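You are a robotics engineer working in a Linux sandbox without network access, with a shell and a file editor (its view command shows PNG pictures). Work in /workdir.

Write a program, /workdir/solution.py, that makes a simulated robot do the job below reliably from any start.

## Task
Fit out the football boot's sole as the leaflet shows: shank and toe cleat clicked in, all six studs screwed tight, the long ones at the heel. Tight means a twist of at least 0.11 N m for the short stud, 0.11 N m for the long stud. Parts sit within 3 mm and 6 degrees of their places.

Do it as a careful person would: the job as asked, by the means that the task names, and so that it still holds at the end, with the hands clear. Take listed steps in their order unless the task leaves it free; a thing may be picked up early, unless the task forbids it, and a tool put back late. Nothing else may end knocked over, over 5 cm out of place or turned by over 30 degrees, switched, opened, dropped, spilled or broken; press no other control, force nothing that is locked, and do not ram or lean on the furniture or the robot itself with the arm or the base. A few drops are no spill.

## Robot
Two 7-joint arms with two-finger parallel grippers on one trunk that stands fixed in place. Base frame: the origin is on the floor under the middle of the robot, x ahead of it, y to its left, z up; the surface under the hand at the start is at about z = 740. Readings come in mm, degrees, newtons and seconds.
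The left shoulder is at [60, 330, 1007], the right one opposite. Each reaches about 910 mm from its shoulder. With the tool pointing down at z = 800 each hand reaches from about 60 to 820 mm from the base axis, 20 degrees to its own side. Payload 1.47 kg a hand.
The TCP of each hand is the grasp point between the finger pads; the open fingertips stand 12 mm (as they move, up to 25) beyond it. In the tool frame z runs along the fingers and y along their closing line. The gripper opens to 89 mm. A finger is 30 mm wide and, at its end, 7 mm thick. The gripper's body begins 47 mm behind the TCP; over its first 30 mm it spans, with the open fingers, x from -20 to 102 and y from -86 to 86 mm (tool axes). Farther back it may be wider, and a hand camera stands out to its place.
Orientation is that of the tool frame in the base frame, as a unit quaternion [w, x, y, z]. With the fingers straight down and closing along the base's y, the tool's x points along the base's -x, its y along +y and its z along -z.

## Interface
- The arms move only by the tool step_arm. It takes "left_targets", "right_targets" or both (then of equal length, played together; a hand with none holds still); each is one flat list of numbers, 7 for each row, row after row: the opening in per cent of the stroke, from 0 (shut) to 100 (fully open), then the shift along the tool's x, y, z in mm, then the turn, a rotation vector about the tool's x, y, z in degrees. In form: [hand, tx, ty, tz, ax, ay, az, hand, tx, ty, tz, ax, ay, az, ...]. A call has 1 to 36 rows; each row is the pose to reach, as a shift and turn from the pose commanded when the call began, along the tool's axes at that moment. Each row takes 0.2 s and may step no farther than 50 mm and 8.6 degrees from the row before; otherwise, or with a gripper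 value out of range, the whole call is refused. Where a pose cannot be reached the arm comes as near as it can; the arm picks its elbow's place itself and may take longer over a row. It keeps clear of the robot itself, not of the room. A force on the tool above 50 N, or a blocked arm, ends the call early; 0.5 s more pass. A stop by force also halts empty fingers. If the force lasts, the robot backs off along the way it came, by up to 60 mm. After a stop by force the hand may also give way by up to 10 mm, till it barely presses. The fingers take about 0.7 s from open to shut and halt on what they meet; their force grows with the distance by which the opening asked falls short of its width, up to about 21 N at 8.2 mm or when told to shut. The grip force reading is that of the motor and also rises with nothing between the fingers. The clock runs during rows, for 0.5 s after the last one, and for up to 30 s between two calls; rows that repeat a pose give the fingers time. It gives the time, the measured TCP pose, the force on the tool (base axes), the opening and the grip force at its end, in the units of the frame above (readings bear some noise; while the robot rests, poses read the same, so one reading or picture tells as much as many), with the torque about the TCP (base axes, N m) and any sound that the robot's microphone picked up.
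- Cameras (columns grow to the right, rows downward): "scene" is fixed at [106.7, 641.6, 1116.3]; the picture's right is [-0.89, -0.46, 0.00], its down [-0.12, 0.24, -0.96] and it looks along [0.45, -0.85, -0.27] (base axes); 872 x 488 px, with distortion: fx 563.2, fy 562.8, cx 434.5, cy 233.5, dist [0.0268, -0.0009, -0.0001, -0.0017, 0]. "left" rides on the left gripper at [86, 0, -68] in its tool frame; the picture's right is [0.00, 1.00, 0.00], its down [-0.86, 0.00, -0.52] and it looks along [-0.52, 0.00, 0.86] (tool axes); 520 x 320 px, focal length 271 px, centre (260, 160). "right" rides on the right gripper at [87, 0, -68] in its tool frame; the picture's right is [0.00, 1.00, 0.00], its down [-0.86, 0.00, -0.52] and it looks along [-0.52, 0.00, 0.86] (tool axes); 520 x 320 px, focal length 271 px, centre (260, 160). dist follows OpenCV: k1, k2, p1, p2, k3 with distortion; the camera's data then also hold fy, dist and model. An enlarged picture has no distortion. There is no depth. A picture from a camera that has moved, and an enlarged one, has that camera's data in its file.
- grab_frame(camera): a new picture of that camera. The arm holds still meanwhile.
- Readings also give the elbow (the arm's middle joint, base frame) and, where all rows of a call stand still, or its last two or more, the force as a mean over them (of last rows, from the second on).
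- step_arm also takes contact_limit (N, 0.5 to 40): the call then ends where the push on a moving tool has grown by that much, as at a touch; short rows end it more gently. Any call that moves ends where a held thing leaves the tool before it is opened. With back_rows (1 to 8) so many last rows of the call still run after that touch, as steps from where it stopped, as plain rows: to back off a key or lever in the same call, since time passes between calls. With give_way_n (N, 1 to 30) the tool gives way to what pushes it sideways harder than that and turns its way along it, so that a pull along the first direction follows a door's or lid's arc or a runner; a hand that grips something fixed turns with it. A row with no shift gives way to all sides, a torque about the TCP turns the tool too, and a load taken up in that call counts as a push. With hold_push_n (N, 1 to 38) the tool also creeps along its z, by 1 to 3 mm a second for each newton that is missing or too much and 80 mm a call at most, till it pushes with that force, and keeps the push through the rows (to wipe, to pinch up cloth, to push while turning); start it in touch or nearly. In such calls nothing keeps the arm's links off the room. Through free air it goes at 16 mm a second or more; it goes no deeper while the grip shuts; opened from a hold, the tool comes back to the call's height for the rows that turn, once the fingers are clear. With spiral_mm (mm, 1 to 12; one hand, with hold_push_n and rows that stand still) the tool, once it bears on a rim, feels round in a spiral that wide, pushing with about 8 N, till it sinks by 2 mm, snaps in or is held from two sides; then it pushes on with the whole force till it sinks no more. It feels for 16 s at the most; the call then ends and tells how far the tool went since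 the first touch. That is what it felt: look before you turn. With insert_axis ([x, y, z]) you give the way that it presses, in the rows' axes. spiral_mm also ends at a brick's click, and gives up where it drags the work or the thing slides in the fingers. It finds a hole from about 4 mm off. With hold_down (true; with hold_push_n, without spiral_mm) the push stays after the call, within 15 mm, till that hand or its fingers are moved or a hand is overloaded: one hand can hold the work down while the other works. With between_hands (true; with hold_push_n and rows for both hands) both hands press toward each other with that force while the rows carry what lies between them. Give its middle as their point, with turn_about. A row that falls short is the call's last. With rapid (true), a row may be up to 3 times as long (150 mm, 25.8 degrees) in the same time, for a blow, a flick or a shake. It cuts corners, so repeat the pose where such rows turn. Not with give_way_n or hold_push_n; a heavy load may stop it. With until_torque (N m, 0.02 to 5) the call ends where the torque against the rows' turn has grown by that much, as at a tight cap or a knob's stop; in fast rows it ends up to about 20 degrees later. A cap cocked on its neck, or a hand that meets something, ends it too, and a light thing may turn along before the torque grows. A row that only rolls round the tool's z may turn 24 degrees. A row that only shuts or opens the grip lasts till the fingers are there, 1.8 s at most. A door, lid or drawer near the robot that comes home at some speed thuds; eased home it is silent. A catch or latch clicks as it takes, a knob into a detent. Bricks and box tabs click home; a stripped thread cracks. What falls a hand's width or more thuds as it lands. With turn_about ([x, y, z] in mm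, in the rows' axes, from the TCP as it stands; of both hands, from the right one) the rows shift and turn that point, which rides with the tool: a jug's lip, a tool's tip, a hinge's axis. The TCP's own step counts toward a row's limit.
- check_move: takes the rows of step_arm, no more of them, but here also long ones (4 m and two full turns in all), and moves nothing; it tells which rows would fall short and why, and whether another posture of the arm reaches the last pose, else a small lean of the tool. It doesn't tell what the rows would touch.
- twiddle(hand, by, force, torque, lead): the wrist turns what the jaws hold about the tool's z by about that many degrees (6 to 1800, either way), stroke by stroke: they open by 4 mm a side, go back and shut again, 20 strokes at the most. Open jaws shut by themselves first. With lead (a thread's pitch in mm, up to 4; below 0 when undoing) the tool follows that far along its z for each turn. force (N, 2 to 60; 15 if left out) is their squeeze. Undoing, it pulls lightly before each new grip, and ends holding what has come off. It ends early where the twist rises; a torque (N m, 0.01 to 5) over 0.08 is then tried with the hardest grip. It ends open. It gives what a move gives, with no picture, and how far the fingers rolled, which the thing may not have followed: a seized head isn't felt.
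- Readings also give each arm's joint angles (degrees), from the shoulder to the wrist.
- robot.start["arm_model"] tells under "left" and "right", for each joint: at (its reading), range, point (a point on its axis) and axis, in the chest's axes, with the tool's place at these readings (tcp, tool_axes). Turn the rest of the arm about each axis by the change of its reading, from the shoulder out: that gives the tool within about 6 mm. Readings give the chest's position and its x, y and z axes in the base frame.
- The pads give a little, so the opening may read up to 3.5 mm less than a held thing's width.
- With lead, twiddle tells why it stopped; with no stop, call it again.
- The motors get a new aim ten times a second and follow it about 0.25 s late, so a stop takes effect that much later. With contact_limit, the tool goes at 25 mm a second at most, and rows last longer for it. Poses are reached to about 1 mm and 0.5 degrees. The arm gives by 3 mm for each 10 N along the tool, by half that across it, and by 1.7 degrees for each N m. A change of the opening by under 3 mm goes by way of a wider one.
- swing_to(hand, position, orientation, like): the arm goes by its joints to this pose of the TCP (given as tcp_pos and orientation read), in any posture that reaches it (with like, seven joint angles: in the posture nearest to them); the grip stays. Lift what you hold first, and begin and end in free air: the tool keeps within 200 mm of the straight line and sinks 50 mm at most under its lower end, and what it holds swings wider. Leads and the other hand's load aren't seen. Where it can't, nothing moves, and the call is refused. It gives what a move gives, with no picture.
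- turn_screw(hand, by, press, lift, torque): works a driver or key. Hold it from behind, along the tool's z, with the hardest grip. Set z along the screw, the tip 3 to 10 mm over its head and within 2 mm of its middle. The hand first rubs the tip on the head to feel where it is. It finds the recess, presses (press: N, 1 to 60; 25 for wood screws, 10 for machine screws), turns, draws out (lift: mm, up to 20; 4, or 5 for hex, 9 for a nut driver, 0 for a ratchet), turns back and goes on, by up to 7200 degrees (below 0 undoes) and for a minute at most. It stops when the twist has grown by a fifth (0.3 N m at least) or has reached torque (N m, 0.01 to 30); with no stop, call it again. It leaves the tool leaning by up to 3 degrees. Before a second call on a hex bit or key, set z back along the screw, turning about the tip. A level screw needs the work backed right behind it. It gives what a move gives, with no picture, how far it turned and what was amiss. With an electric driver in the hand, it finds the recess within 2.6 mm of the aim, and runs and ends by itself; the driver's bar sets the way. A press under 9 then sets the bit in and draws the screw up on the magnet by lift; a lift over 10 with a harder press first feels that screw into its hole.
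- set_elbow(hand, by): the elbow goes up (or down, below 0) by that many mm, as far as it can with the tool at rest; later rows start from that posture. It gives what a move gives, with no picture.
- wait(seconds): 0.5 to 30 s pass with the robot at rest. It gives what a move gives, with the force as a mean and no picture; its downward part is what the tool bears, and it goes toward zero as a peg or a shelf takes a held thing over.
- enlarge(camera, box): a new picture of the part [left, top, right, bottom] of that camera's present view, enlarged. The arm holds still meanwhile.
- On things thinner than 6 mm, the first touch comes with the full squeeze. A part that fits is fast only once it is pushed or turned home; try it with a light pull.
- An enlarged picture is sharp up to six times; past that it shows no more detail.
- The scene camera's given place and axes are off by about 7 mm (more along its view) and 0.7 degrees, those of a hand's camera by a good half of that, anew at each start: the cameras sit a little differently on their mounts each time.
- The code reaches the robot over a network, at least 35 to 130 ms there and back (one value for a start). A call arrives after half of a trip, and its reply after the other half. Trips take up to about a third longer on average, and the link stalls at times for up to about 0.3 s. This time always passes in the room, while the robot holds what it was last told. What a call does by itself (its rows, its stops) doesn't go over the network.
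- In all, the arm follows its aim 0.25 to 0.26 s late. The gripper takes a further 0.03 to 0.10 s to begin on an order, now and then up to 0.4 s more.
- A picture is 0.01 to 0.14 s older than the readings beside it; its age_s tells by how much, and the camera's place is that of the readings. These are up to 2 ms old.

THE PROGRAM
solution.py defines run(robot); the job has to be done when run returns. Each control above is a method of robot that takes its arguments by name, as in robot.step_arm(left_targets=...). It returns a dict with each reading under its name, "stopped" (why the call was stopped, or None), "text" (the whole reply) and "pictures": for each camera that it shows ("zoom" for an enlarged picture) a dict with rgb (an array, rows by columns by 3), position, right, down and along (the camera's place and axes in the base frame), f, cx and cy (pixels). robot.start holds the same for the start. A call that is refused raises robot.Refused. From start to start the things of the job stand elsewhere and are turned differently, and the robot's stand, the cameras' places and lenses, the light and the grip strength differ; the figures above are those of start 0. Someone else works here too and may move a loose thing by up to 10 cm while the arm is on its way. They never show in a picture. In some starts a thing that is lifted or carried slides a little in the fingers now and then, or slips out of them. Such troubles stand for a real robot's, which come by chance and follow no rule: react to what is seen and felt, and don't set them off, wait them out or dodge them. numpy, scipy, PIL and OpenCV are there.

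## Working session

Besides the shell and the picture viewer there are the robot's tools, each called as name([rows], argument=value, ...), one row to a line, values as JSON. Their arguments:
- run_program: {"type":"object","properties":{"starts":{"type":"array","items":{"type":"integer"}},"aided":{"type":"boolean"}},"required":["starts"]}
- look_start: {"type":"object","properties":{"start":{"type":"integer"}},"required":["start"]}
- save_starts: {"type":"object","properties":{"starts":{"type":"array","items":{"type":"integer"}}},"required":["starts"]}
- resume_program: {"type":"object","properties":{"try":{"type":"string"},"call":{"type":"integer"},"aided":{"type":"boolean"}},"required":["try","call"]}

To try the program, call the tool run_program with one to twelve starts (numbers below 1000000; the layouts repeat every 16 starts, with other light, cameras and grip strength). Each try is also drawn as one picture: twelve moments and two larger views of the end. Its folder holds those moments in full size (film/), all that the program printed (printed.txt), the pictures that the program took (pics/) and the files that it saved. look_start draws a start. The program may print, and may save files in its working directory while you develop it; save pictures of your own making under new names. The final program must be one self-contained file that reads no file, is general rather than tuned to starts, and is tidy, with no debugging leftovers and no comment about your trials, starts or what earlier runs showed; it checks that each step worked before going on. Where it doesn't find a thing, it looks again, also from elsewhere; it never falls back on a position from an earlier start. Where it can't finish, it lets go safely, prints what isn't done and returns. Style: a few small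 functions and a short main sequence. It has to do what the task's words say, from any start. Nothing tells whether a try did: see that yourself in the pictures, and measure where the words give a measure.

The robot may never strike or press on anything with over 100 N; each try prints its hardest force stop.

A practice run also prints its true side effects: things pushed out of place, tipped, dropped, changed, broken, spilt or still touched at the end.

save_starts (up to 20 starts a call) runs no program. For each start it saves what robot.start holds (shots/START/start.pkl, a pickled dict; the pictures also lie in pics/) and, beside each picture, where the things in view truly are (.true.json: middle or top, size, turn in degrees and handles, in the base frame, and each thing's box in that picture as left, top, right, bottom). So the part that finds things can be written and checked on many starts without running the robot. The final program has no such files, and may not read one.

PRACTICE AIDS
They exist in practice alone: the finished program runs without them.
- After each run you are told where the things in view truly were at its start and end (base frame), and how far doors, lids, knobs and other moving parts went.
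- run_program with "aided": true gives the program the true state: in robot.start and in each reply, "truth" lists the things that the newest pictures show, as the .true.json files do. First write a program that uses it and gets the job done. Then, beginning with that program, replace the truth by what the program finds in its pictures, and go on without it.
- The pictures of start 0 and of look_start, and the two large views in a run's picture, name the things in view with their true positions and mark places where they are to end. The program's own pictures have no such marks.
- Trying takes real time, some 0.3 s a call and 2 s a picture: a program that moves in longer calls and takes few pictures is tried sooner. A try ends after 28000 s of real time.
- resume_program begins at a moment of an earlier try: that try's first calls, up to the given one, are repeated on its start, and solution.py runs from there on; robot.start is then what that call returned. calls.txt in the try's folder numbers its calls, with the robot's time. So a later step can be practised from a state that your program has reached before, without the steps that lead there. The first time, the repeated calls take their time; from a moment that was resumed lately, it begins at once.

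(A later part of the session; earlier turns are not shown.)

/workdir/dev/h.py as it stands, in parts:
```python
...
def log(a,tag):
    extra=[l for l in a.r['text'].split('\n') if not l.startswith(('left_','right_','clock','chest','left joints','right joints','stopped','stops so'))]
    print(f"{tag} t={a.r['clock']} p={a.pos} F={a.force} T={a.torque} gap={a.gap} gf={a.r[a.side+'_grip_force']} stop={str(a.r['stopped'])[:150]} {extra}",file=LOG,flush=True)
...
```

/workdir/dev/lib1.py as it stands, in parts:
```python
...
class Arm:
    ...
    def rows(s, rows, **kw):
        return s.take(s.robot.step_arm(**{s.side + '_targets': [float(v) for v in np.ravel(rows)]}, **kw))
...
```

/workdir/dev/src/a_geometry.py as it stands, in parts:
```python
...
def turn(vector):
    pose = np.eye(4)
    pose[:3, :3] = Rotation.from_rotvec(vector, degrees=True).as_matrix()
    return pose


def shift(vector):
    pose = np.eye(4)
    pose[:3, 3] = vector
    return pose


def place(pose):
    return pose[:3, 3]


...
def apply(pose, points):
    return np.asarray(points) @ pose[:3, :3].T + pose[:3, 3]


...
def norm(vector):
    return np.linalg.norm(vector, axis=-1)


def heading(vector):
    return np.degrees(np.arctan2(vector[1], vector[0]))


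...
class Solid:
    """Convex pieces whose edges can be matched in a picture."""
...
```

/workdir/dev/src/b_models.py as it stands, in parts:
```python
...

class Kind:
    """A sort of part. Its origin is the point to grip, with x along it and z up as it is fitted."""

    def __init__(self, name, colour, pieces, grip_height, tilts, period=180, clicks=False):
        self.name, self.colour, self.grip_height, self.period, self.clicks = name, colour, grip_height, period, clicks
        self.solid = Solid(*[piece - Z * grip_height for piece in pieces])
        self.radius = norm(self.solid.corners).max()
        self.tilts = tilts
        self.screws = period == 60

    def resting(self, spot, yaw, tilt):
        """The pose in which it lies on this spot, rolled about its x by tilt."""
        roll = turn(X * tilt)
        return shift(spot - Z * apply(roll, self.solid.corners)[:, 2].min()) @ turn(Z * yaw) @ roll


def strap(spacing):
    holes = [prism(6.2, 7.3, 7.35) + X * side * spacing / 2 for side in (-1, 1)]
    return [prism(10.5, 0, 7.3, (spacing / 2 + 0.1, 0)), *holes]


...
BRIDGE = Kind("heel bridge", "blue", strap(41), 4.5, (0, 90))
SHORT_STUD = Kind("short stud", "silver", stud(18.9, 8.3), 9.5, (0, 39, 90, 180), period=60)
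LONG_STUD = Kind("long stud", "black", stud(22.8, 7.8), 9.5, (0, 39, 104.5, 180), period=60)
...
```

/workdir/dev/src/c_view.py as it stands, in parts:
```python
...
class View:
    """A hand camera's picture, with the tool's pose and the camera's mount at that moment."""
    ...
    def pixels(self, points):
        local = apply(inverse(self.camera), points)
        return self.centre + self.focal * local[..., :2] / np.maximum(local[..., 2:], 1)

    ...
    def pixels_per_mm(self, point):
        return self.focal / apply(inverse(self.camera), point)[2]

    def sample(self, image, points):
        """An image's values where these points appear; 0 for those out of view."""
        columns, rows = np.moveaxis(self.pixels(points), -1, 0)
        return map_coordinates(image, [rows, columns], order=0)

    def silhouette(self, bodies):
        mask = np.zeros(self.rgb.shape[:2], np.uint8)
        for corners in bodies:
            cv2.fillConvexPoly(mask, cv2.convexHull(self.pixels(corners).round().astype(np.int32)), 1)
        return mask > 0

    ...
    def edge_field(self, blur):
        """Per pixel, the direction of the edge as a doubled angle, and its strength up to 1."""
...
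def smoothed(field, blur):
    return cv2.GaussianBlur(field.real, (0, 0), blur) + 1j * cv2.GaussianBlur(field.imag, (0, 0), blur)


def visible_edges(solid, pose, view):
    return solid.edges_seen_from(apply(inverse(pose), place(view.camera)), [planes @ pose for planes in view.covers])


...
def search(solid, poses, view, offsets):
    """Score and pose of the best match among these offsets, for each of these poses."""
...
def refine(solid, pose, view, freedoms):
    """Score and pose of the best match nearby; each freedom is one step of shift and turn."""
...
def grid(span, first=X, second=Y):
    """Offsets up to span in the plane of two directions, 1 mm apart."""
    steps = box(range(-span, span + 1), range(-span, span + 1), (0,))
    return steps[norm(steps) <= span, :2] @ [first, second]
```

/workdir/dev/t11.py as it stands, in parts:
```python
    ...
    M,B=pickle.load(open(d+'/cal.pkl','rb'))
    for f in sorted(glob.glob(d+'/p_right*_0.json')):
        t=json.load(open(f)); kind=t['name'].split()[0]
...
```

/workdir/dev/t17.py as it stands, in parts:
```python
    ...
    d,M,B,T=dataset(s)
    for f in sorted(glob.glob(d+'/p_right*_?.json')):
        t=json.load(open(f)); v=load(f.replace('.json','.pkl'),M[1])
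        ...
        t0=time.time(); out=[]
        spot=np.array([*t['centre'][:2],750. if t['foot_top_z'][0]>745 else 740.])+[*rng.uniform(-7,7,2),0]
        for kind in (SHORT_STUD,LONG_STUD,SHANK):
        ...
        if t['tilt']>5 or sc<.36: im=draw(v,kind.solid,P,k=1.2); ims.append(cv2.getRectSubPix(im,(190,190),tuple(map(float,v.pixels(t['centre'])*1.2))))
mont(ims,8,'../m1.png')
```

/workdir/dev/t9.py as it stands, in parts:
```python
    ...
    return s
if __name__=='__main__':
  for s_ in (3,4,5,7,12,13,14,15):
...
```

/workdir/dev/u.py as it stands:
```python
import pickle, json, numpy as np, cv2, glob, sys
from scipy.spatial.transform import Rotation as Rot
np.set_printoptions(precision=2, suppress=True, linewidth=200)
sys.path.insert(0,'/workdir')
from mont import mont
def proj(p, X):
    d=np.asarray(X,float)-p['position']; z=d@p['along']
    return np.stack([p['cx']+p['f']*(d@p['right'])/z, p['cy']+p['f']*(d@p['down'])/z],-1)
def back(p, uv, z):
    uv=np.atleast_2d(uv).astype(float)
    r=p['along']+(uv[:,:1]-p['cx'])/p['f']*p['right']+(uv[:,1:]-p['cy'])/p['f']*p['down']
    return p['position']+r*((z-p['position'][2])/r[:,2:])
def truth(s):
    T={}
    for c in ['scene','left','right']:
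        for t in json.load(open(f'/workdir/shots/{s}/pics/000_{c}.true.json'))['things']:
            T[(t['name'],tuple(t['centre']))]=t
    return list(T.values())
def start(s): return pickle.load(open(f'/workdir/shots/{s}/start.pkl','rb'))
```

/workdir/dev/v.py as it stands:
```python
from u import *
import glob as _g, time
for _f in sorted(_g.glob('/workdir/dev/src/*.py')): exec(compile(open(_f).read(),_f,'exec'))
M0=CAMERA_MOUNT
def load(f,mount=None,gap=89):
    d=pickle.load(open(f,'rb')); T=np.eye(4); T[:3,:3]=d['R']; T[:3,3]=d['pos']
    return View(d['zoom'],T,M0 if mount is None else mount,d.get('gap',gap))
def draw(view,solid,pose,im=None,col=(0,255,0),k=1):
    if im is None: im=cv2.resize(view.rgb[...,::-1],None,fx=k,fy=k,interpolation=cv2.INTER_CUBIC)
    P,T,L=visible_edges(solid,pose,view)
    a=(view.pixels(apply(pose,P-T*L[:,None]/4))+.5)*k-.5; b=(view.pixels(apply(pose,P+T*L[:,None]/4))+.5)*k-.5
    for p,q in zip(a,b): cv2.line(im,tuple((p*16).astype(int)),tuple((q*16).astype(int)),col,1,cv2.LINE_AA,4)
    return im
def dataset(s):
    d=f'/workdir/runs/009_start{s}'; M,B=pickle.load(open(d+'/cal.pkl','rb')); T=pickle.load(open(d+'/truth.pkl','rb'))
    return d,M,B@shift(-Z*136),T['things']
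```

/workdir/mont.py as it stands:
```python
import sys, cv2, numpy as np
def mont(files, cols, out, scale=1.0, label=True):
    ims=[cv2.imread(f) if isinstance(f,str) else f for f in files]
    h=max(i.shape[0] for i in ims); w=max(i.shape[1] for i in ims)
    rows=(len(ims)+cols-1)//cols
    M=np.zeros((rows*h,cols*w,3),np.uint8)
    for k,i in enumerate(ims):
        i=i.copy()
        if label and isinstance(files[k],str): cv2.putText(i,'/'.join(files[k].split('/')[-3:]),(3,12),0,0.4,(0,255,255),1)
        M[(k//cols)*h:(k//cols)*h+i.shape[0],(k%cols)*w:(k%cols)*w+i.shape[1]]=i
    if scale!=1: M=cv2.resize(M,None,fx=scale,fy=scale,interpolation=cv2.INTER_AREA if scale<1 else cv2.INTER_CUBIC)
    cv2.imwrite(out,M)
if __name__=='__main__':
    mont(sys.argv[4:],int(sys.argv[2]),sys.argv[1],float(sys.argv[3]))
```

View /workdir/m1.png

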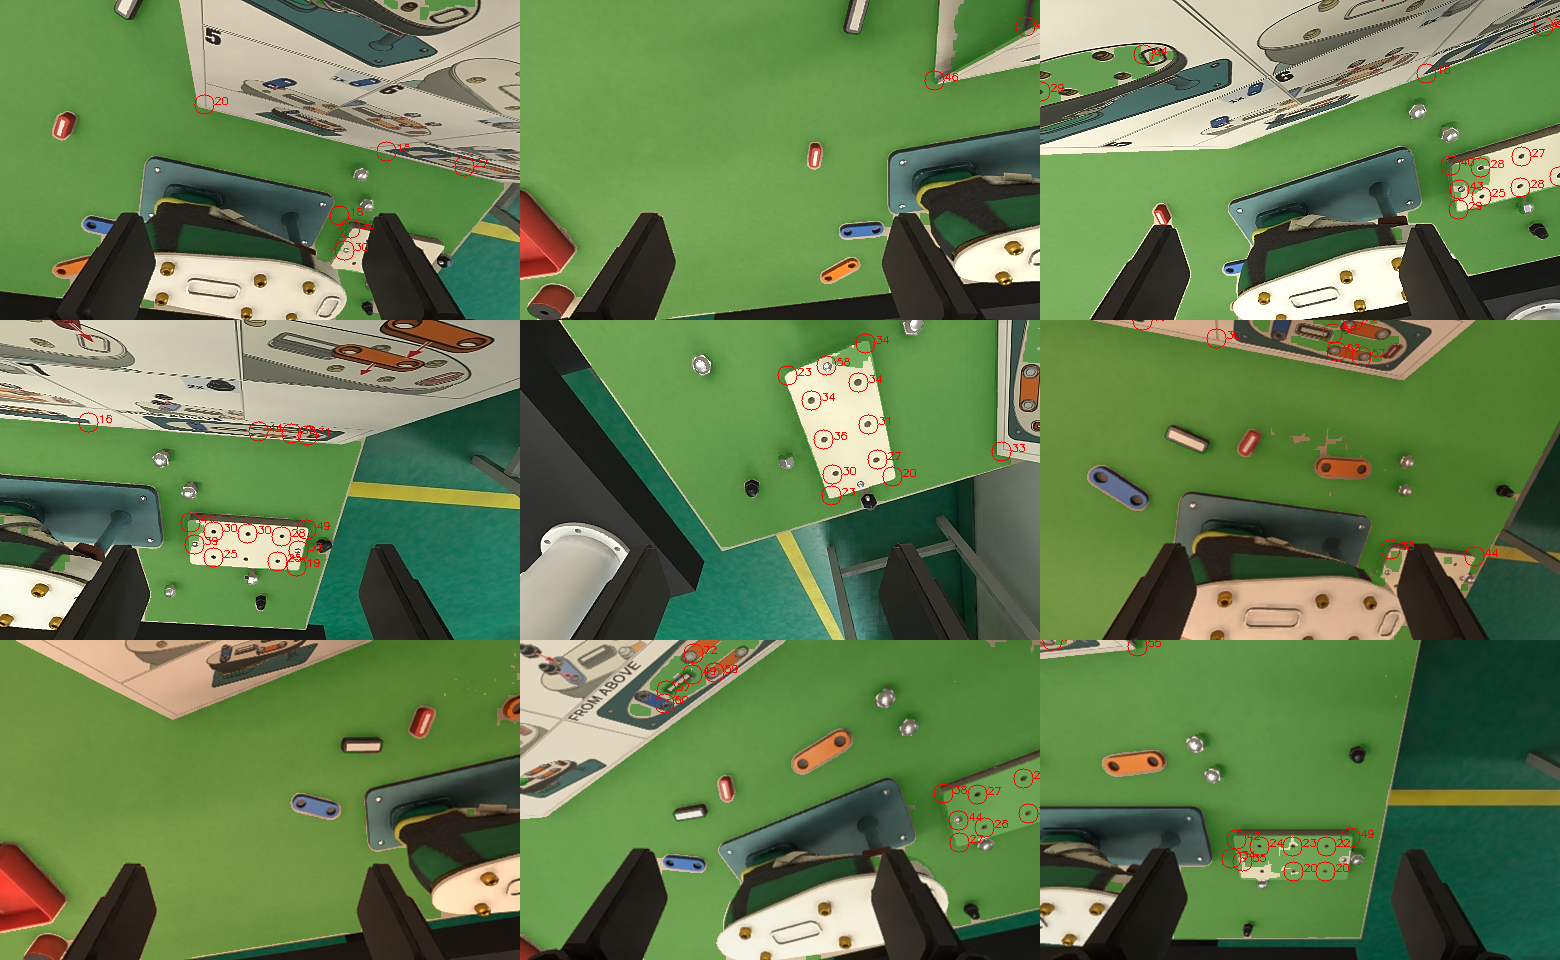

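```bash
cd /workdir/dev; cat > t18.py <<'E'
from v import *
ims=[]
for s in (3,4,13,15):
    d,M,B,T=dataset(s)
    for f in sorted(glob.glob(d+'/p_right*_0.json')):
        t=json.load(open(f))
        if t['tilt']<5 and not (s==4 and len(ims)<10): continue
        v=load(f.replace('.json','.pkl'),M[1]); c=tuple(map(float,v.pixels(t['centre'])))
        F=v.edge_field(.6); hsv=np.stack([(np.angle(F)/2/np.pi%1*180),np.full(F.shape,255),np.clip(abs(F)*255,0,255)],-1).astype(np.uint8)
        for im in (v.rgb[...,::-1],cv2.cvtColor(hsv,cv2.COLOR_HSV2BGR)): ims.append(cv2.resize(cv2.getRectSubPix(np.ascontiguousarray(im),(160,160),c),None,fx=1.6,fy=1.6))
mont(ims,6,'../m1.png')
E
python3 t18.py
```

```text
(no output)
```

View /workdir/m1.png

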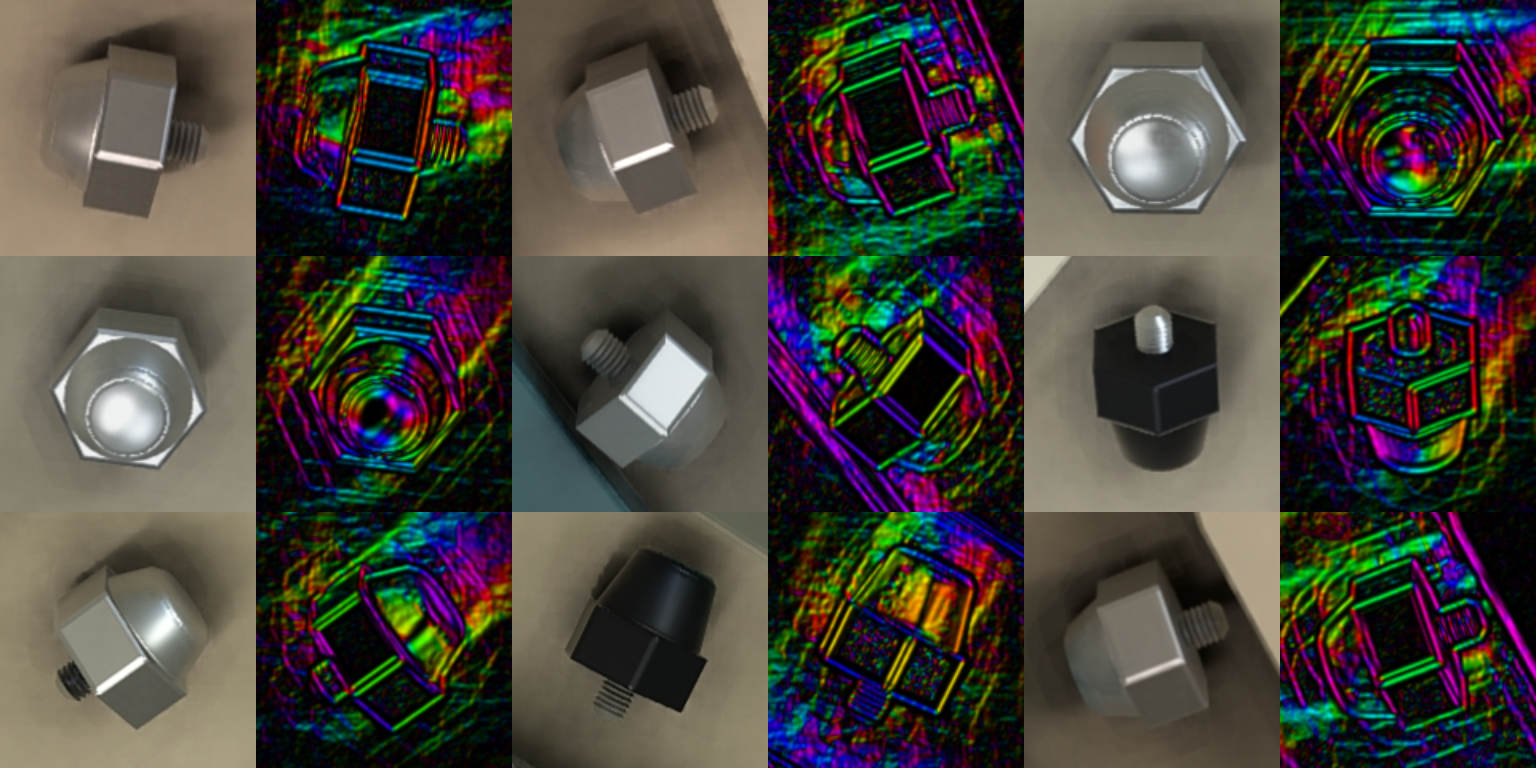

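```bash
cd /workdir/dev; cat > t19.py <<'E'
from v import *
PAR=dict(eps=.008,off=20,hp=2.5,chroma=1.5,clip=1)
def edge_field(self, blur):
    blur = round(max(blur, 0.6) * 4) / 4
    if blur not in self.fields:
        if 'base' not in self.fields:
            L=cv2.GaussianBlur(np.log(self.rgb.astype(np.float32) + PAR['off']), (0, 0), 1.0)
            L=L+PAR['chroma']*(L-L.mean(2,keepdims=True))
            s=np.gradient(L, axis=1) + 1j * np.gradient(L, axis=0)
            e=np.sqrt((abs(s)**2).mean(2)); c=np.sqrt((abs(smoothed(s,PAR['hp']))**2).mean(2))
            g=np.maximum(e-c,0)
            mx=cv2.dilate(g,np.ones((3,3)))
            self.fields['base']=(s**2).mean(2)/(e*e+1e-9)*g**2/(mx**2+PAR['eps']**2)
        f=smoothed(self.fields['base'],blur)*np.float32(np.hypot(1,blur/.65))
        self.fields[blur]=f/np.sqrt(np.maximum(abs(f)**2,1)) if PAR['clip']==1 else f/np.sqrt(abs(f)**2+.5)*1.2
    return self.fields[blur]
View.edge_field=edge_field
if __name__=='__main__':
    exec(open('t18.py').read().split('\n',1)[1])
E
python3 t19.py
```

```text
(no output)
```

View /workdir/m1.png

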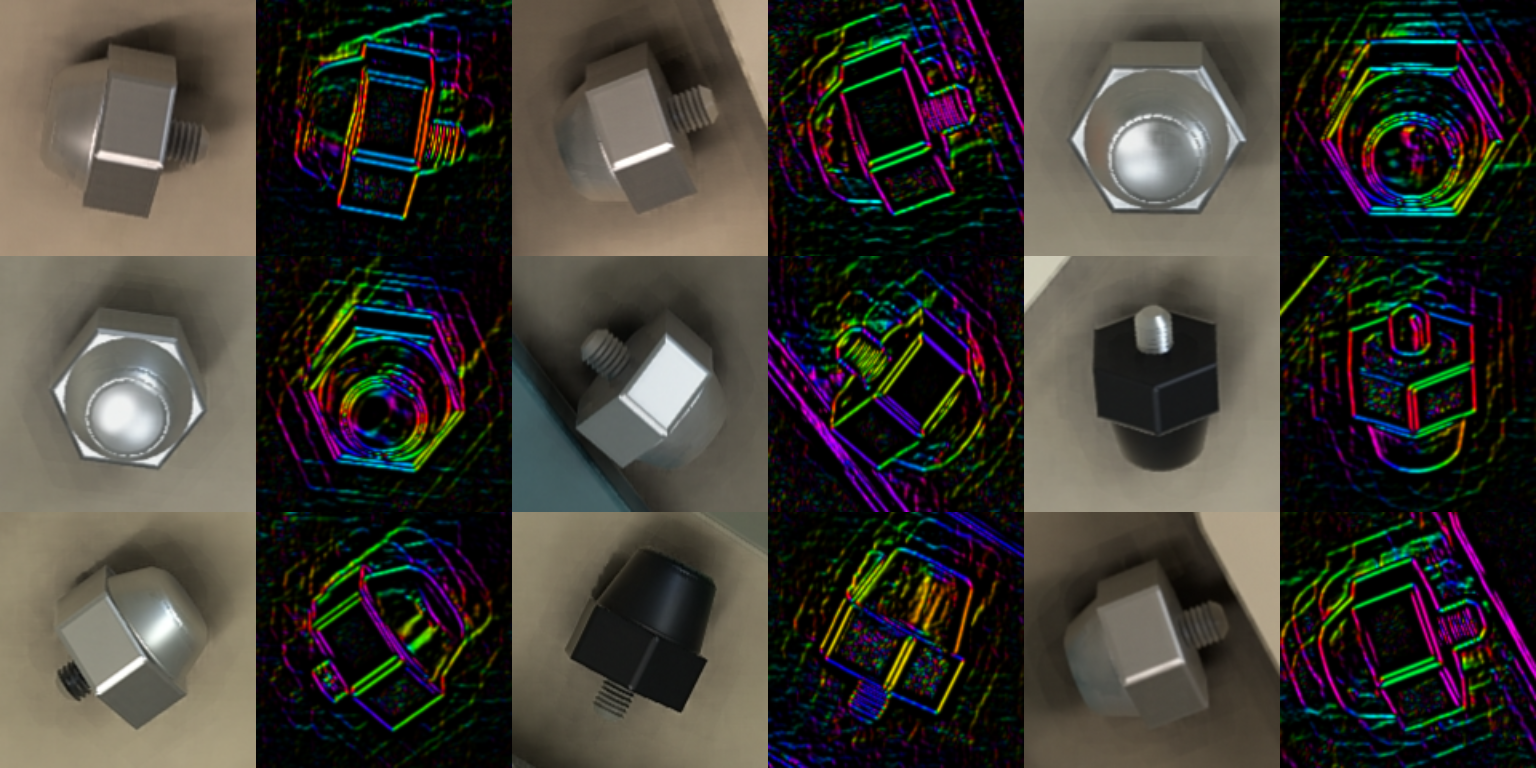

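```bash
cd /workdir/dev; cat > t20.py <<'E'
from t19 import *
LEVEL=np.eye(6)[[0,1,5]]*[1,1,1,1,1,4]
def hyps(kind,spot,tilt):
    period=kind.period if tilt%180==0 else 360
    return [kind.resting(spot,yaw,tilt) for yaw in np.linspace(0,period,int(period*kind.radius/90),endpoint=False)]
def Ltot(kind,P,v):
    pts,tg,ln=visible_edges(kind.solid,P,v); al=norm(v.pixels(apply(P,pts+tg))-v.pixels(apply(P,pts))); return (al*ln).sum()/v.pixels_per_mm(place(P))
def bench(starts,show=True,blurs=(.5,.3)):
  ims=[];rng=np.random.default_rng(0);rows=[]
  for s in starts:
    d,M,B,T=dataset(s)
    for f in sorted(glob.glob(d+'/p_right*_?.json')):
        t=json.load(open(f)); v=load(f.replace('.json','.pkl'),M[1])
        if t['tilt']<5 and '_1.' in f: continue
        if v.sample(v.silhouette([apply(B,BOOT)]).astype(np.uint8),np.array(t['centre'])+box((-8,8),(-8,8),(0,))).any(): continue
        kind=SHORT_STUD if 'short' in t['name'] else LONG_STUD
        spot=np.array([*t['centre'][:2],750. if t['foot_top_z'][0]>745 else 740.])+[*rng.uniform(-7,7,2),0]
        R=[]
        for tilt in kind.tilts:
            found=sorted(search(kind.solid,hyps(kind,spot,tilt),v,grid(14)),key=lambda x:-x[0])
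            for s0,p in found[:4 if tilt%180 else 1]:
                sc,P=refine(kind.solid,p,v,LEVEL); L=Ltot(kind,P,v); R.append((sc,L,s0,tilt,P))
        good=[r for r in R if abs(r[3]-t['tilt'])<6 and norm((place(r[4])-t['centre'])[:2])<4]
        if not good: print(s,f[-14:],'no good',t['tilt']); g=max(R,key=lambda r:r[0])
        else: g=max(good,key=lambda r:r[0])
        bad=[r for r in R if r[4][:3,2]@g[4][:3,2]<.9]
        row=[g[0],g[2]]+[(g[0]-tau)*(g[1]+10)/max((r[0]-tau)*(r[1]+10) for r in bad) for tau in (0,.1,.2)]+[g[0]/max(r[0] for r in bad),g[2]/max(r[2] for r in bad)]
        rows.append((kind.name[:5]+str(t['tilt']>5),row))
        if t['tilt']>5: im=draw(v,kind.solid,g[4],k=1.2); ims.append(cv2.getRectSubPix(im,(190,190),tuple(map(float,v.pixels(t['centre'])*1.2))))
  for k in sorted({k for k,_ in rows}):
    A=np.array([r for kk,r in rows if kk==k]); print(k,len(A),'min',A.min(0),'med',np.median(A,0))
  if show: mont(ims,7,'../m1.png')
if __name__=='__main__': bench((3,4,5,12,13,14,15))
E
time python3 t20.py
```

```text
long False 10 min [0.63 0.79 1.34 1.4  1.5  1.24 1.23] med [0.67 0.82 1.51 1.61 1.78 1.37 1.35]
long True 8 min [ 0.2   0.27  0.83  0.68 -0.02  0.78  0.74] med [0.39 0.34 1.3  1.47 2.18 1.28 1.04]
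shortFalse 22 min [0.53 0.78 1.34 1.44 1.6  1.2  1.18] med [0.59 0.81 1.47 1.61 1.85 1.36 1.3 ]
shortTrue 7 min [0.3  0.37 0.97 1.05 1.31 1.09 1.04] med [0.32 0.41 1.3  1.46 2.27 1.21 1.13]
real	0m27.506s
user	0m51.782s
sys	0m0.276s
```

View /workdir/m1.png

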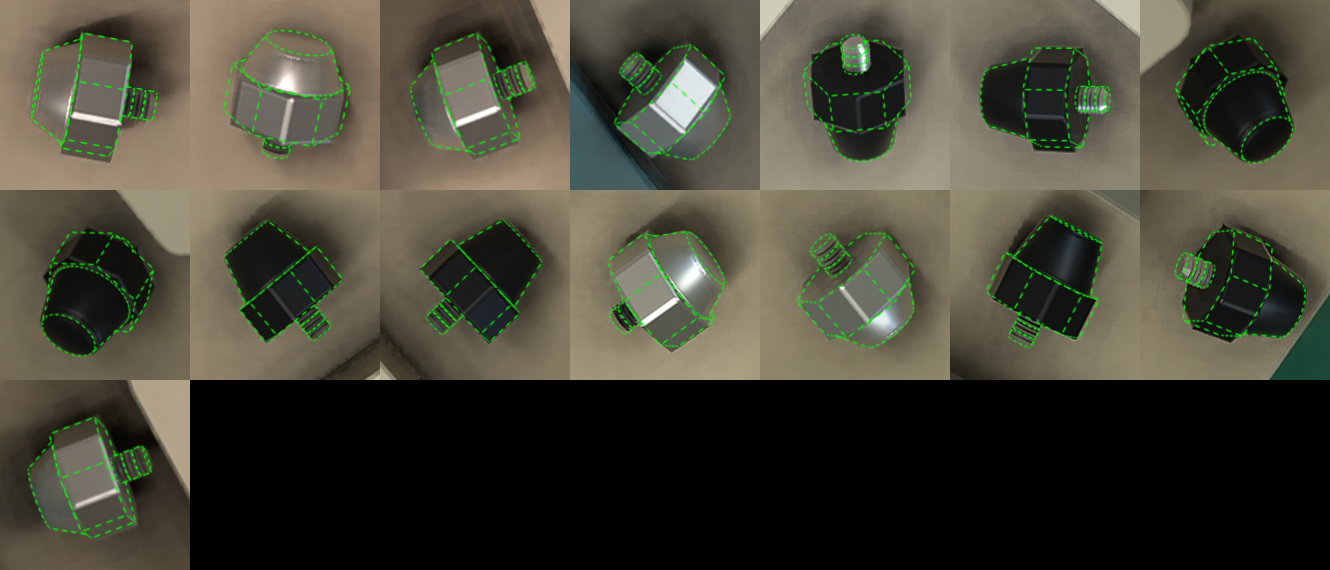

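```bash
cd /workdir/dev; cat > t21.py <<'E'
from t20 import *
ims=[]
for s in (3,4,5,12,13,15):
    d,M,B,T=dataset(s)
    for f in sorted(glob.glob(d+'/p_right*_?.json')):
        t=json.load(open(f)); v=load(f.replace('.json','.pkl'),M[1])
        if t['tilt']<5: continue
        if v.sample(v.silhouette([apply(B,BOOT)]).astype(np.uint8),np.array(t['centre'])+box((-8,8),(-8,8),(0,))).any(): continue
        kind=SHORT_STUD if 'short' in t['name'] else LONG_STUD
        spot=np.array([*t['centre'][:2],740.]); tilt=min(kind.tilts,key=lambda x:abs(x-t['tilt']))
        R=[]
        for roll in range(0,60,10):
            found=sorted(search(kind.solid,[p@turn(Z*roll) for p in hyps(kind,spot,tilt)],v,grid(6)),key=lambda x:-x[0])
            R.append(max((refine(kind.solid,p,v,LEVEL) for _,p in found[:2]),key=lambda r:r[0]))
        sc,P=max(R,key=lambda r:r[0])
        print(s,t['name'],t['tilt'],t['centre'][2],t['foot_top_z'],np.array([r[0] for r in R]),'axis heading %.0f'%heading(P[:,2]),'yaw',t['yaw'])
        im=draw(v,kind.solid,P,k=1.2); ims.append(cv2.getRectSubPix(im,(190,190),tuple(map(float,v.pixels(t['centre'])*1.2))))
mont(ims,7,'../m1.png')
E
python3 t21.py
```

```text
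3 short stud 90 748.0 [736.0, 761.0] [0.34 0.4  0.41 0.46 0.35 0.33] axis heading 58 yaw -31.0
3 short stud 90 748.0 [736.0, 761.0] [0.32 0.34 0.44 0.53 0.4  0.33] axis heading 59 yaw -31.0
3 short stud 90 748.0 [736.0, 761.0] [0.32 0.38 0.41 0.47 0.35 0.33] axis heading 88 yaw -2.0
4 short stud 90 748.0 [736.0, 761.0] [0.31 0.29 0.34 0.47 0.37 0.35] axis heading -170 yaw 102.0
4 long stud 105 749.0 [737.0, 760.0] [0.2  0.25 0.32 0.54 0.31 0.25] axis heading 133 yaw 43.0
4 long stud 105 749.0 [737.0, 760.0] [0.32 0.37 0.38 0.51 0.37 0.31] axis heading 133 yaw 43.0
5 long stud 38 750.0 [736.0, 765.0] [0.41 0.49 0.56 0.63 0.52 0.43] axis heading -171 yaw -81.0
5 long stud 38 750.0 [736.0, 765.0] [0.42 0.42 0.51 0.61 0.55 0.5 ] axis heading -170 yaw -81.0
12 long stud 106 749.0 [733.0, 764.0] [0.42 0.38 0.41 0.54 0.4  0.41] axis heading 3 yaw -62.0
12 long stud 106 749.0 [733.0, 764.0] [0.42 0.37 0.37 0.53 0.41 0.4 ] axis heading 3 yaw -62.0
13 short stud 90 748.0 [736.0, 761.0] [0.3  0.28 0.32 0.45 0.35 0.33] axis heading -95 yaw 175.0
13 short stud 90 748.0 [736.0, 761.0] [0.3  0.29 0.33 0.48 0.38 0.33] axis heading -96 yaw 175.0
13 long stud 106 749.0 [733.0, 764.0] [0.35 0.42 0.4  0.5  0.37 0.35] axis heading -85 yaw -20.0
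13 long stud 106 749.0 [733.0, 764.0] [0.3  0.33 0.42 0.54 0.4  0.36] axis heading -85 yaw -20.0
15 short stud 90 748.0 [736.0, 761.0] [0.32 0.37 0.38 0.46 0.32 0.3 ] axis heading 84 yaw -7.0
```

View /workdir/m1.png

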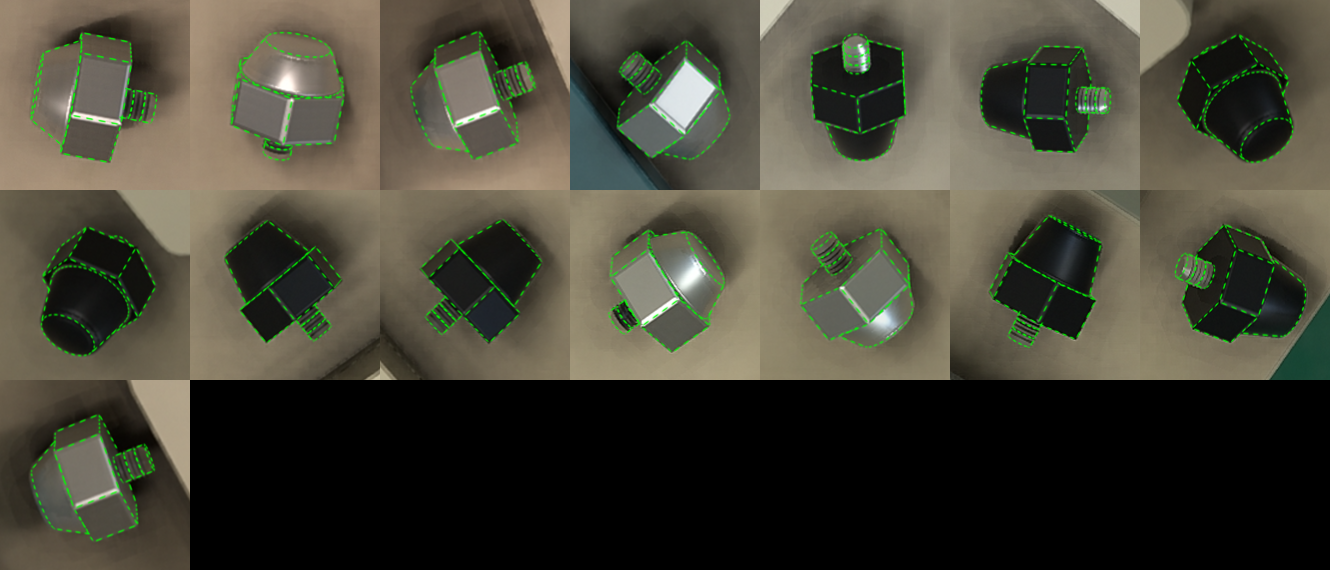

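```bash
cd /workdir; grep -h -E "^(shut|lift)" runs/00[678]_start8/log.txt | cut -c1-140; python3 mont.py m1.png 3 1 runs/006_start8/stud_0.png runs/007_start8/stud_0.png runs/008_start8/stud_1.png runs/008_start8/stud_2.png runs/008_start8/stud_3.png runs/008_start8/stud_t1.png; cut -c1-230 runs/008_start8/log.txt | head -30
```

```text
shut t=17.4 p=[551.9 395.3 769.3] F=[-0.2  0.9 -0.1] T=[ 0.02 -0.01 -0.03] gap=16.2 gf=28.1 stop=None []
lift t=19.3 p=[552.1 395.9 959.7] F=[ 0.3 -0.4 -0.5] T=[-0.01 -0.01  0.  ] gap=16.2 gf=27.7 stop=None []
shut t=52.2 p=[535.7 308.2 770.2] F=[0.6 0.6 0.3] T=[-0.03 -0.01 -0.01] gap=12.0 gf=28.0 stop=None []
lift t=54.2 p=[536.6 307.1 960.1] F=[ 0.7 -0.2  0.2] T=[-0.02  0.03 -0.04] gap=12.0 gf=27.8 stop=None []
shut t=89.5 p=[343.2  40.9 766.3] F=[-0.4  0.6  0. ] T=[ 0.02  0.01 -0.01] gap=21.5 gf=28.7 stop=None []
lift t=91.5 p=[343.1  40.7 960.5] F=[-0.1 -0.2  0.7] T=[ 0.    0.   -0.01] gap=21.5 gf=27.5 stop=None []
shut t=109.2 p=[432.  303.  767.1] F=[-0.9  0.   0.3] T=[ 0.02 -0.01  0.02] gap=20.9 gf=27.7 stop=None []
lift t=111.2 p=[430.5 302.1 959.3] F=[-0.5  0.7  0.5] T=[ 0.   -0.01 -0.01] gap=20.9 gf=27.8 stop=None []
shut t=136.4 p=[ 363.  -116.5  786. ] F=[-0.3 -0.1  1.3] T=[ 0.04 -0.02  0.01] gap=0.0 gf=22.2 stop=None ['stops so far: 2, the hardest at 5
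lift t=138.1 p=[ 362.2 -115.   959.6] F=[-0.7  0.7 -0.9] T=[ 0.   -0.01  0.  ] gap=0.0 gf=22.6 stop=None ['stops so far: 2, the hardest at 5
shut t=156.8 p=[ 254.  -186.8  771.8] F=[ 0.  -0.6  0.3] T=[-0.01 -0.07  0.  ] gap=16.7 gf=27.9 stop=None []
lift t=158.8 p=[ 254.7 -187.   959.5] F=[ 0.3  0.3 -0.2] T=[0.   0.02 0.  ] gap=16.7 gf=28.1 stop=None []
shut t=341.8 p=[ 581.8 -111.5  771.7] F=[ 0.5  0.2 -0.5] T=[-0.02  0.02  0.02] gap=17.1 gf=28.5 stop=None []
lift t=343.8 p=[ 581.5 -110.2  959.4] F=[0.  1.1 1.4] T=[ 0.01  0.01 -0.01] gap=17.1 gf=27.6 stop=None []
twiddle j7=45 t=317.9 p=[417.8   4.8 907.6] F=[-0.3 -0.5  0.5] T=[ 0.02 -0.02  0.01] gap=25.8 gf=0.1 stop=the twist at the wrist rose to the torque asked for ['fingers rolled: 461.0', 'strokes: 5']
the twist at the wrist rose to the torque asked for
[([418.0, 5.0, 885.0], -61.0, 0)]
twiddle j7=49 t=329.2 p=[417.8   4.9 907.6] F=[-0.4 -0.7 -0.4] T=[-0.02  0.   -0.01] gap=25.8 gf=0.1 stop=the twist at the wrist rose to the torque asked for ['fingers rolled: 2.0', 'strokes: 2']
the twist at the wrist rose to the torque asked for
[([418.0, 5.0, 885.0], -65.0, 0)]
down t=339.7 p=[ 581.8 -111.5  771.7] F=[-0.4  0.7  0. ] T=[ 0.01 -0.02 -0.01] gap=30.5 gf=0.0 stop=None []
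shut t=341.8 p=[ 581.8 -111.5  771.7] F=[ 0.5  0.2 -0.5] T=[-0.02  0.02  0.02] gap=17.1 gf=28.5 stop=None []
lift t=343.8 p=[ 581.5 -110.2  959.4] F=[0.  1.1 1.4] T=[ 0.01  0.01 -0.01] gap=17.1 gf=27.6 stop=None []
4 [-0.71  3.69 -0.  ] [-0.16  3.5  -0.  ] foot 880.0 [-0.7 -0.4  0.9] 0
3 [ 0.25  3.31 -0.  ] [-0.18  3.21 -0.  ] foot 880.1 [0.  1.5 0.5] 0
2 [-0.05  1.64 -0.  ] [-0.55  0.2  -0.  ] foot 881.1 [-2.7  1.4 -0.6] 0
1 [-0.57  1.48 -0.  ] [-0.66  0.49 -0.  ] foot 881.3 [ 0.  -0.3  0.5] 0
-3 [ 0.42 -3.02 -0.  ] [ 0.01 -2.84 -0.  ] foot 879.9 [0.2 0.8 0.3] 0
-2 [-0.05 -1.98 -0.  ] [ 0.32 -0.39 -0.  ] foot 881.6 [-0.4 -2.2 -1.1] 0
0 [-0.1  -0.35 -0.  ] [ 0.28 -0.03 -0.  ] foot 881.8 [ 1.1  0.2 -0.3] 0
push 881.8 t=379.1 p=[467.7   5.4 913.5] F=[-0.4 -0.2  2.2] T=[-0.06 -0.05 -0.02] gap=17.1 gf=27.8 stop=None []
push 881.8 t=380.2 p=[467.6   5.3 913.5] F=[0.1 1.4 2.7] T=[-0.1  -0.01  0.  ] gap=17.1 gf=28.0 stop=None []
push 881.7 t=381.4 p=[467.7   5.3 913.4] F=[-1.9 -0.9  6.1] T=[-0.04  0.02 -0.01] gap=17.1 gf=28.2 stop=None []
[([418.0, 5.0, 885.0], -65.0, 0), ([467.0, 5.0, 889.0], -140.0, 0)]
twiddle j7=29 t=438.0 p=[468.    5.5 912.7] F=[-1.  -0.2 -0.1] T=[0.04 0.02 0.01] gap=29.2 gf=0.0 stop=None ['fingers rolled: 720.0', 'strokes: 6']
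[([418.0, 5.0, 885.0], -65.0, 0), ([467.0, 5.0, 888.0], -141.0, 0)]
```

View /workdir/m1.png

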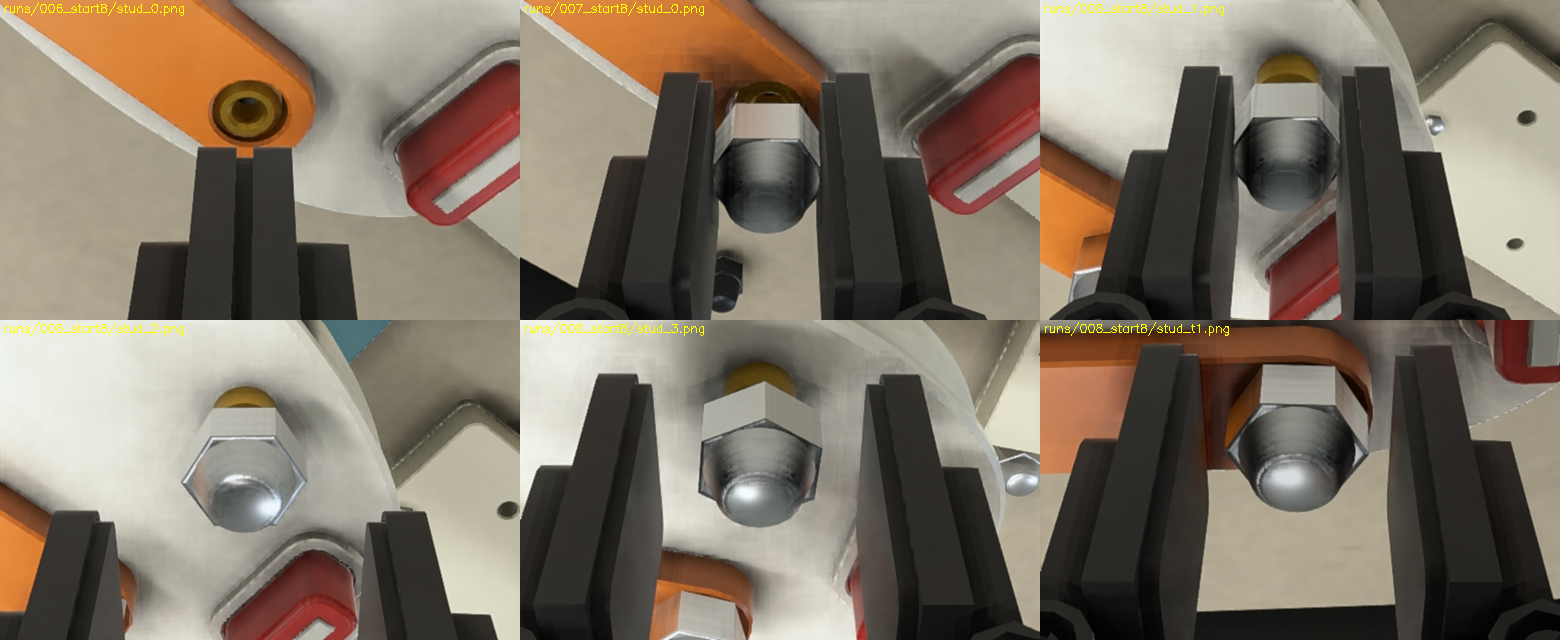

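```bash
cd /workdir/dev
python3 - <<'E'
s=open('src/b_models.py').read()
a=s.index('class Kind:'); b=s.index('def strap')
s=s[:a]+'''class Kind:
    """A sort of part. Its origin is the point to grip, with x along it and z up as it is fitted."""

    def __init__(self, name, colour, pieces, grip_height, tilts, screws=False, clicks=False):
        self.name, self.colour, self.grip_height, self.tilts = name, colour, grip_height, tilts
        self.screws, self.clicks, self.period = screws, clicks, 60 if screws else 180
        pieces = [piece - Z * grip_height for piece in pieces]
        self.corners = np.vstack(pieces)
        self.radius = norm(self.corners).max()
        # A stud lies, and is gripped, where its hexagon shows corners.
        self.solid = Solid(*[apply(turn(Z * 30 * screws), piece) for piece in pieces])

    def resting(self, spot, yaw, tilt):
        """The pose in which it lies on this spot, rolled about its x by tilt."""
        roll = turn(X * tilt)
        return shift(spot - Z * apply(roll, self.corners)[:, 2].min()) @ turn(Z * yaw) @ roll


'''+s[b:]
s=s.replace("period=60)","screws=True)")
open('src/b_models.py','w').write(s)
E
export OMP_NUM_THREADS=1 OPENBLAS_NUM_THREADS=1
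cat > t22.py <<'E'
from t20 import *
for ch in [{},dict(eps=.005),dict(eps=.013),dict(off=8),dict(clip=2),dict(chroma=3),dict(hp=4)][int(sys.argv[1])::2]:
    old=dict(PAR); PAR.update(ch); print(ch); bench((3,4,5,12,13,14,15),show=not ch); PAR.update(old)
E
python3 t22.py 0 > /tmp/a & python3 t22.py 1 > /tmp/b; wait; cat /tmp/a /tmp/b
```

```text
{}
long False 10 min [0.63 0.78 1.34 1.4  1.51 1.24 1.21] med [0.67 0.81 1.45 1.55 1.72 1.37 1.34]
long True 8 min [0.5  0.31 1.61 1.89 2.53 1.62 0.79] med [ 0.54  0.49  2.15  3.05 12.12  2.2   1.23]
shortFalse 22 min [0.53 0.77 1.25 1.34 1.48 1.2  1.19] med [0.59 0.82 1.47 1.61 1.86 1.36 1.28]
shortTrue 7 min [0.44 0.4  1.14 1.22 1.37 1.14 0.92] med [0.47 0.52 1.29 1.39 1.61 1.25 1.13]
{'eps': 0.013}
long False 10 min [0.63 0.77 1.35 1.42 1.53 1.25 1.24] med [0.67 0.8  1.45 1.56 1.74 1.38 1.34]
long True 8 min [  0.49   0.31   1.62   1.91 -46.11   1.6    1.01] med [0.53 0.49 2.25 3.32 2.91 2.3  1.36]
shortFalse 22 min [0.52 0.76 1.25 1.33 1.48 1.28 1.24] med [0.58 0.8  1.49 1.65 1.94 1.4  1.33]
shortTrue 7 min [0.43 0.34 1.11 1.18 1.31 1.17 0.8 ] med [0.45 0.48 1.31 1.42 1.68 1.27 1.12]
{'clip': 2}
long False 10 min [0.72 0.85 1.33 1.38 1.46 1.23 1.2 ] med [0.75 0.88 1.42 1.51 1.64 1.34 1.31]
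long True 8 min [0.58 0.34 1.6  1.83 2.3  1.59 0.9 ] med [0.62 0.52 2.16 2.86 5.4  2.32 1.27]
shortFalse 22 min [0.64 0.82 1.25 1.32 1.43 1.21 1.16] med [0.69 0.87 1.47 1.59 1.75 1.35 1.25]
shortTrue 7 min [0.54 0.5  1.19 1.27 1.4  1.17 1.06] med [0.56 0.6  1.32 1.41 1.55 1.27 1.16]
{'hp': 4}
long False 10 min [0.66 0.79 1.32 1.38 1.46 1.22 1.18] med [0.7  0.83 1.43 1.51 1.69 1.36 1.32]
long True 8 min [0.53 0.33 1.62 1.88 2.46 1.68 0.79] med [0.57 0.46 2.33 3.37 8.81 2.42 1.26]
shortFalse 22 min [0.58 0.78 1.23 1.31 1.38 1.1  1.11] med [0.62 0.83 1.41 1.52 1.67 1.25 1.24]
shortTrue 7 min [0.48 0.38 1.16 1.21 1.26 1.1  0.78] med [0.51 0.56 1.3  1.39 1.55 1.25 1.22]
{'eps': 0.005}
long False 10 min [0.63 0.79 1.33 1.39 1.49 1.23 1.2 ] med [0.68 0.81 1.43 1.54 1.72 1.37 1.34]
long True 8 min [0.5  0.31 1.6  1.87 2.49 1.64 0.93] med [ 0.54  0.55  2.25  3.21 10.21  2.38  1.3 ]
shortFalse 22 min [0.53 0.77 1.24 1.32 1.46 1.14 1.14] med [0.6  0.82 1.46 1.56 1.77 1.32 1.24]
shortTrue 7 min [0.45 0.45 1.17 1.25 1.32 1.12 0.99] med [0.48 0.55 1.28 1.37 1.53 1.24 1.18]
{'off': 8}
long False 10 min [0.63 0.79 1.34 1.41 1.51 1.24 1.21] med [0.68 0.81 1.44 1.55 1.73 1.38 1.34]
long True 8 min [0.5  0.31 1.59 1.85 2.47 1.64 0.95] med [ 0.54  0.44  2.28  3.31 12.1   2.45  1.17]
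shortFalse 22 min [0.54 0.77 1.25 1.34 1.48 1.19 1.18] med [0.59 0.82 1.46 1.6  1.85 1.35 1.27]
shortTrue 7 min [0.45 0.43 1.15 1.23 1.37 1.14 1.  ] med [0.47 0.5  1.28 1.38 1.59 1.24 1.12]
{'chroma': 3}
long False 10 min [0.64 0.78 1.35 1.41 1.52 1.25 1.21] med [0.68 0.81 1.45 1.55 1.72 1.38 1.34]
long True 8 min [0.51 0.31 1.59 1.86 2.46 1.62 0.79] med [ 0.54  0.51  2.27  3.26 10.95  2.47  1.29]
shortFalse 22 min [0.54 0.78 1.25 1.33 1.47 1.18 1.17] med [0.61 0.82 1.44 1.58 1.78 1.35 1.25]
shortTrue 7 min [0.46 0.44 1.14 1.21 1.34 1.13 1.05] med [0.47 0.56 1.29 1.39 1.56 1.23 1.22]
```

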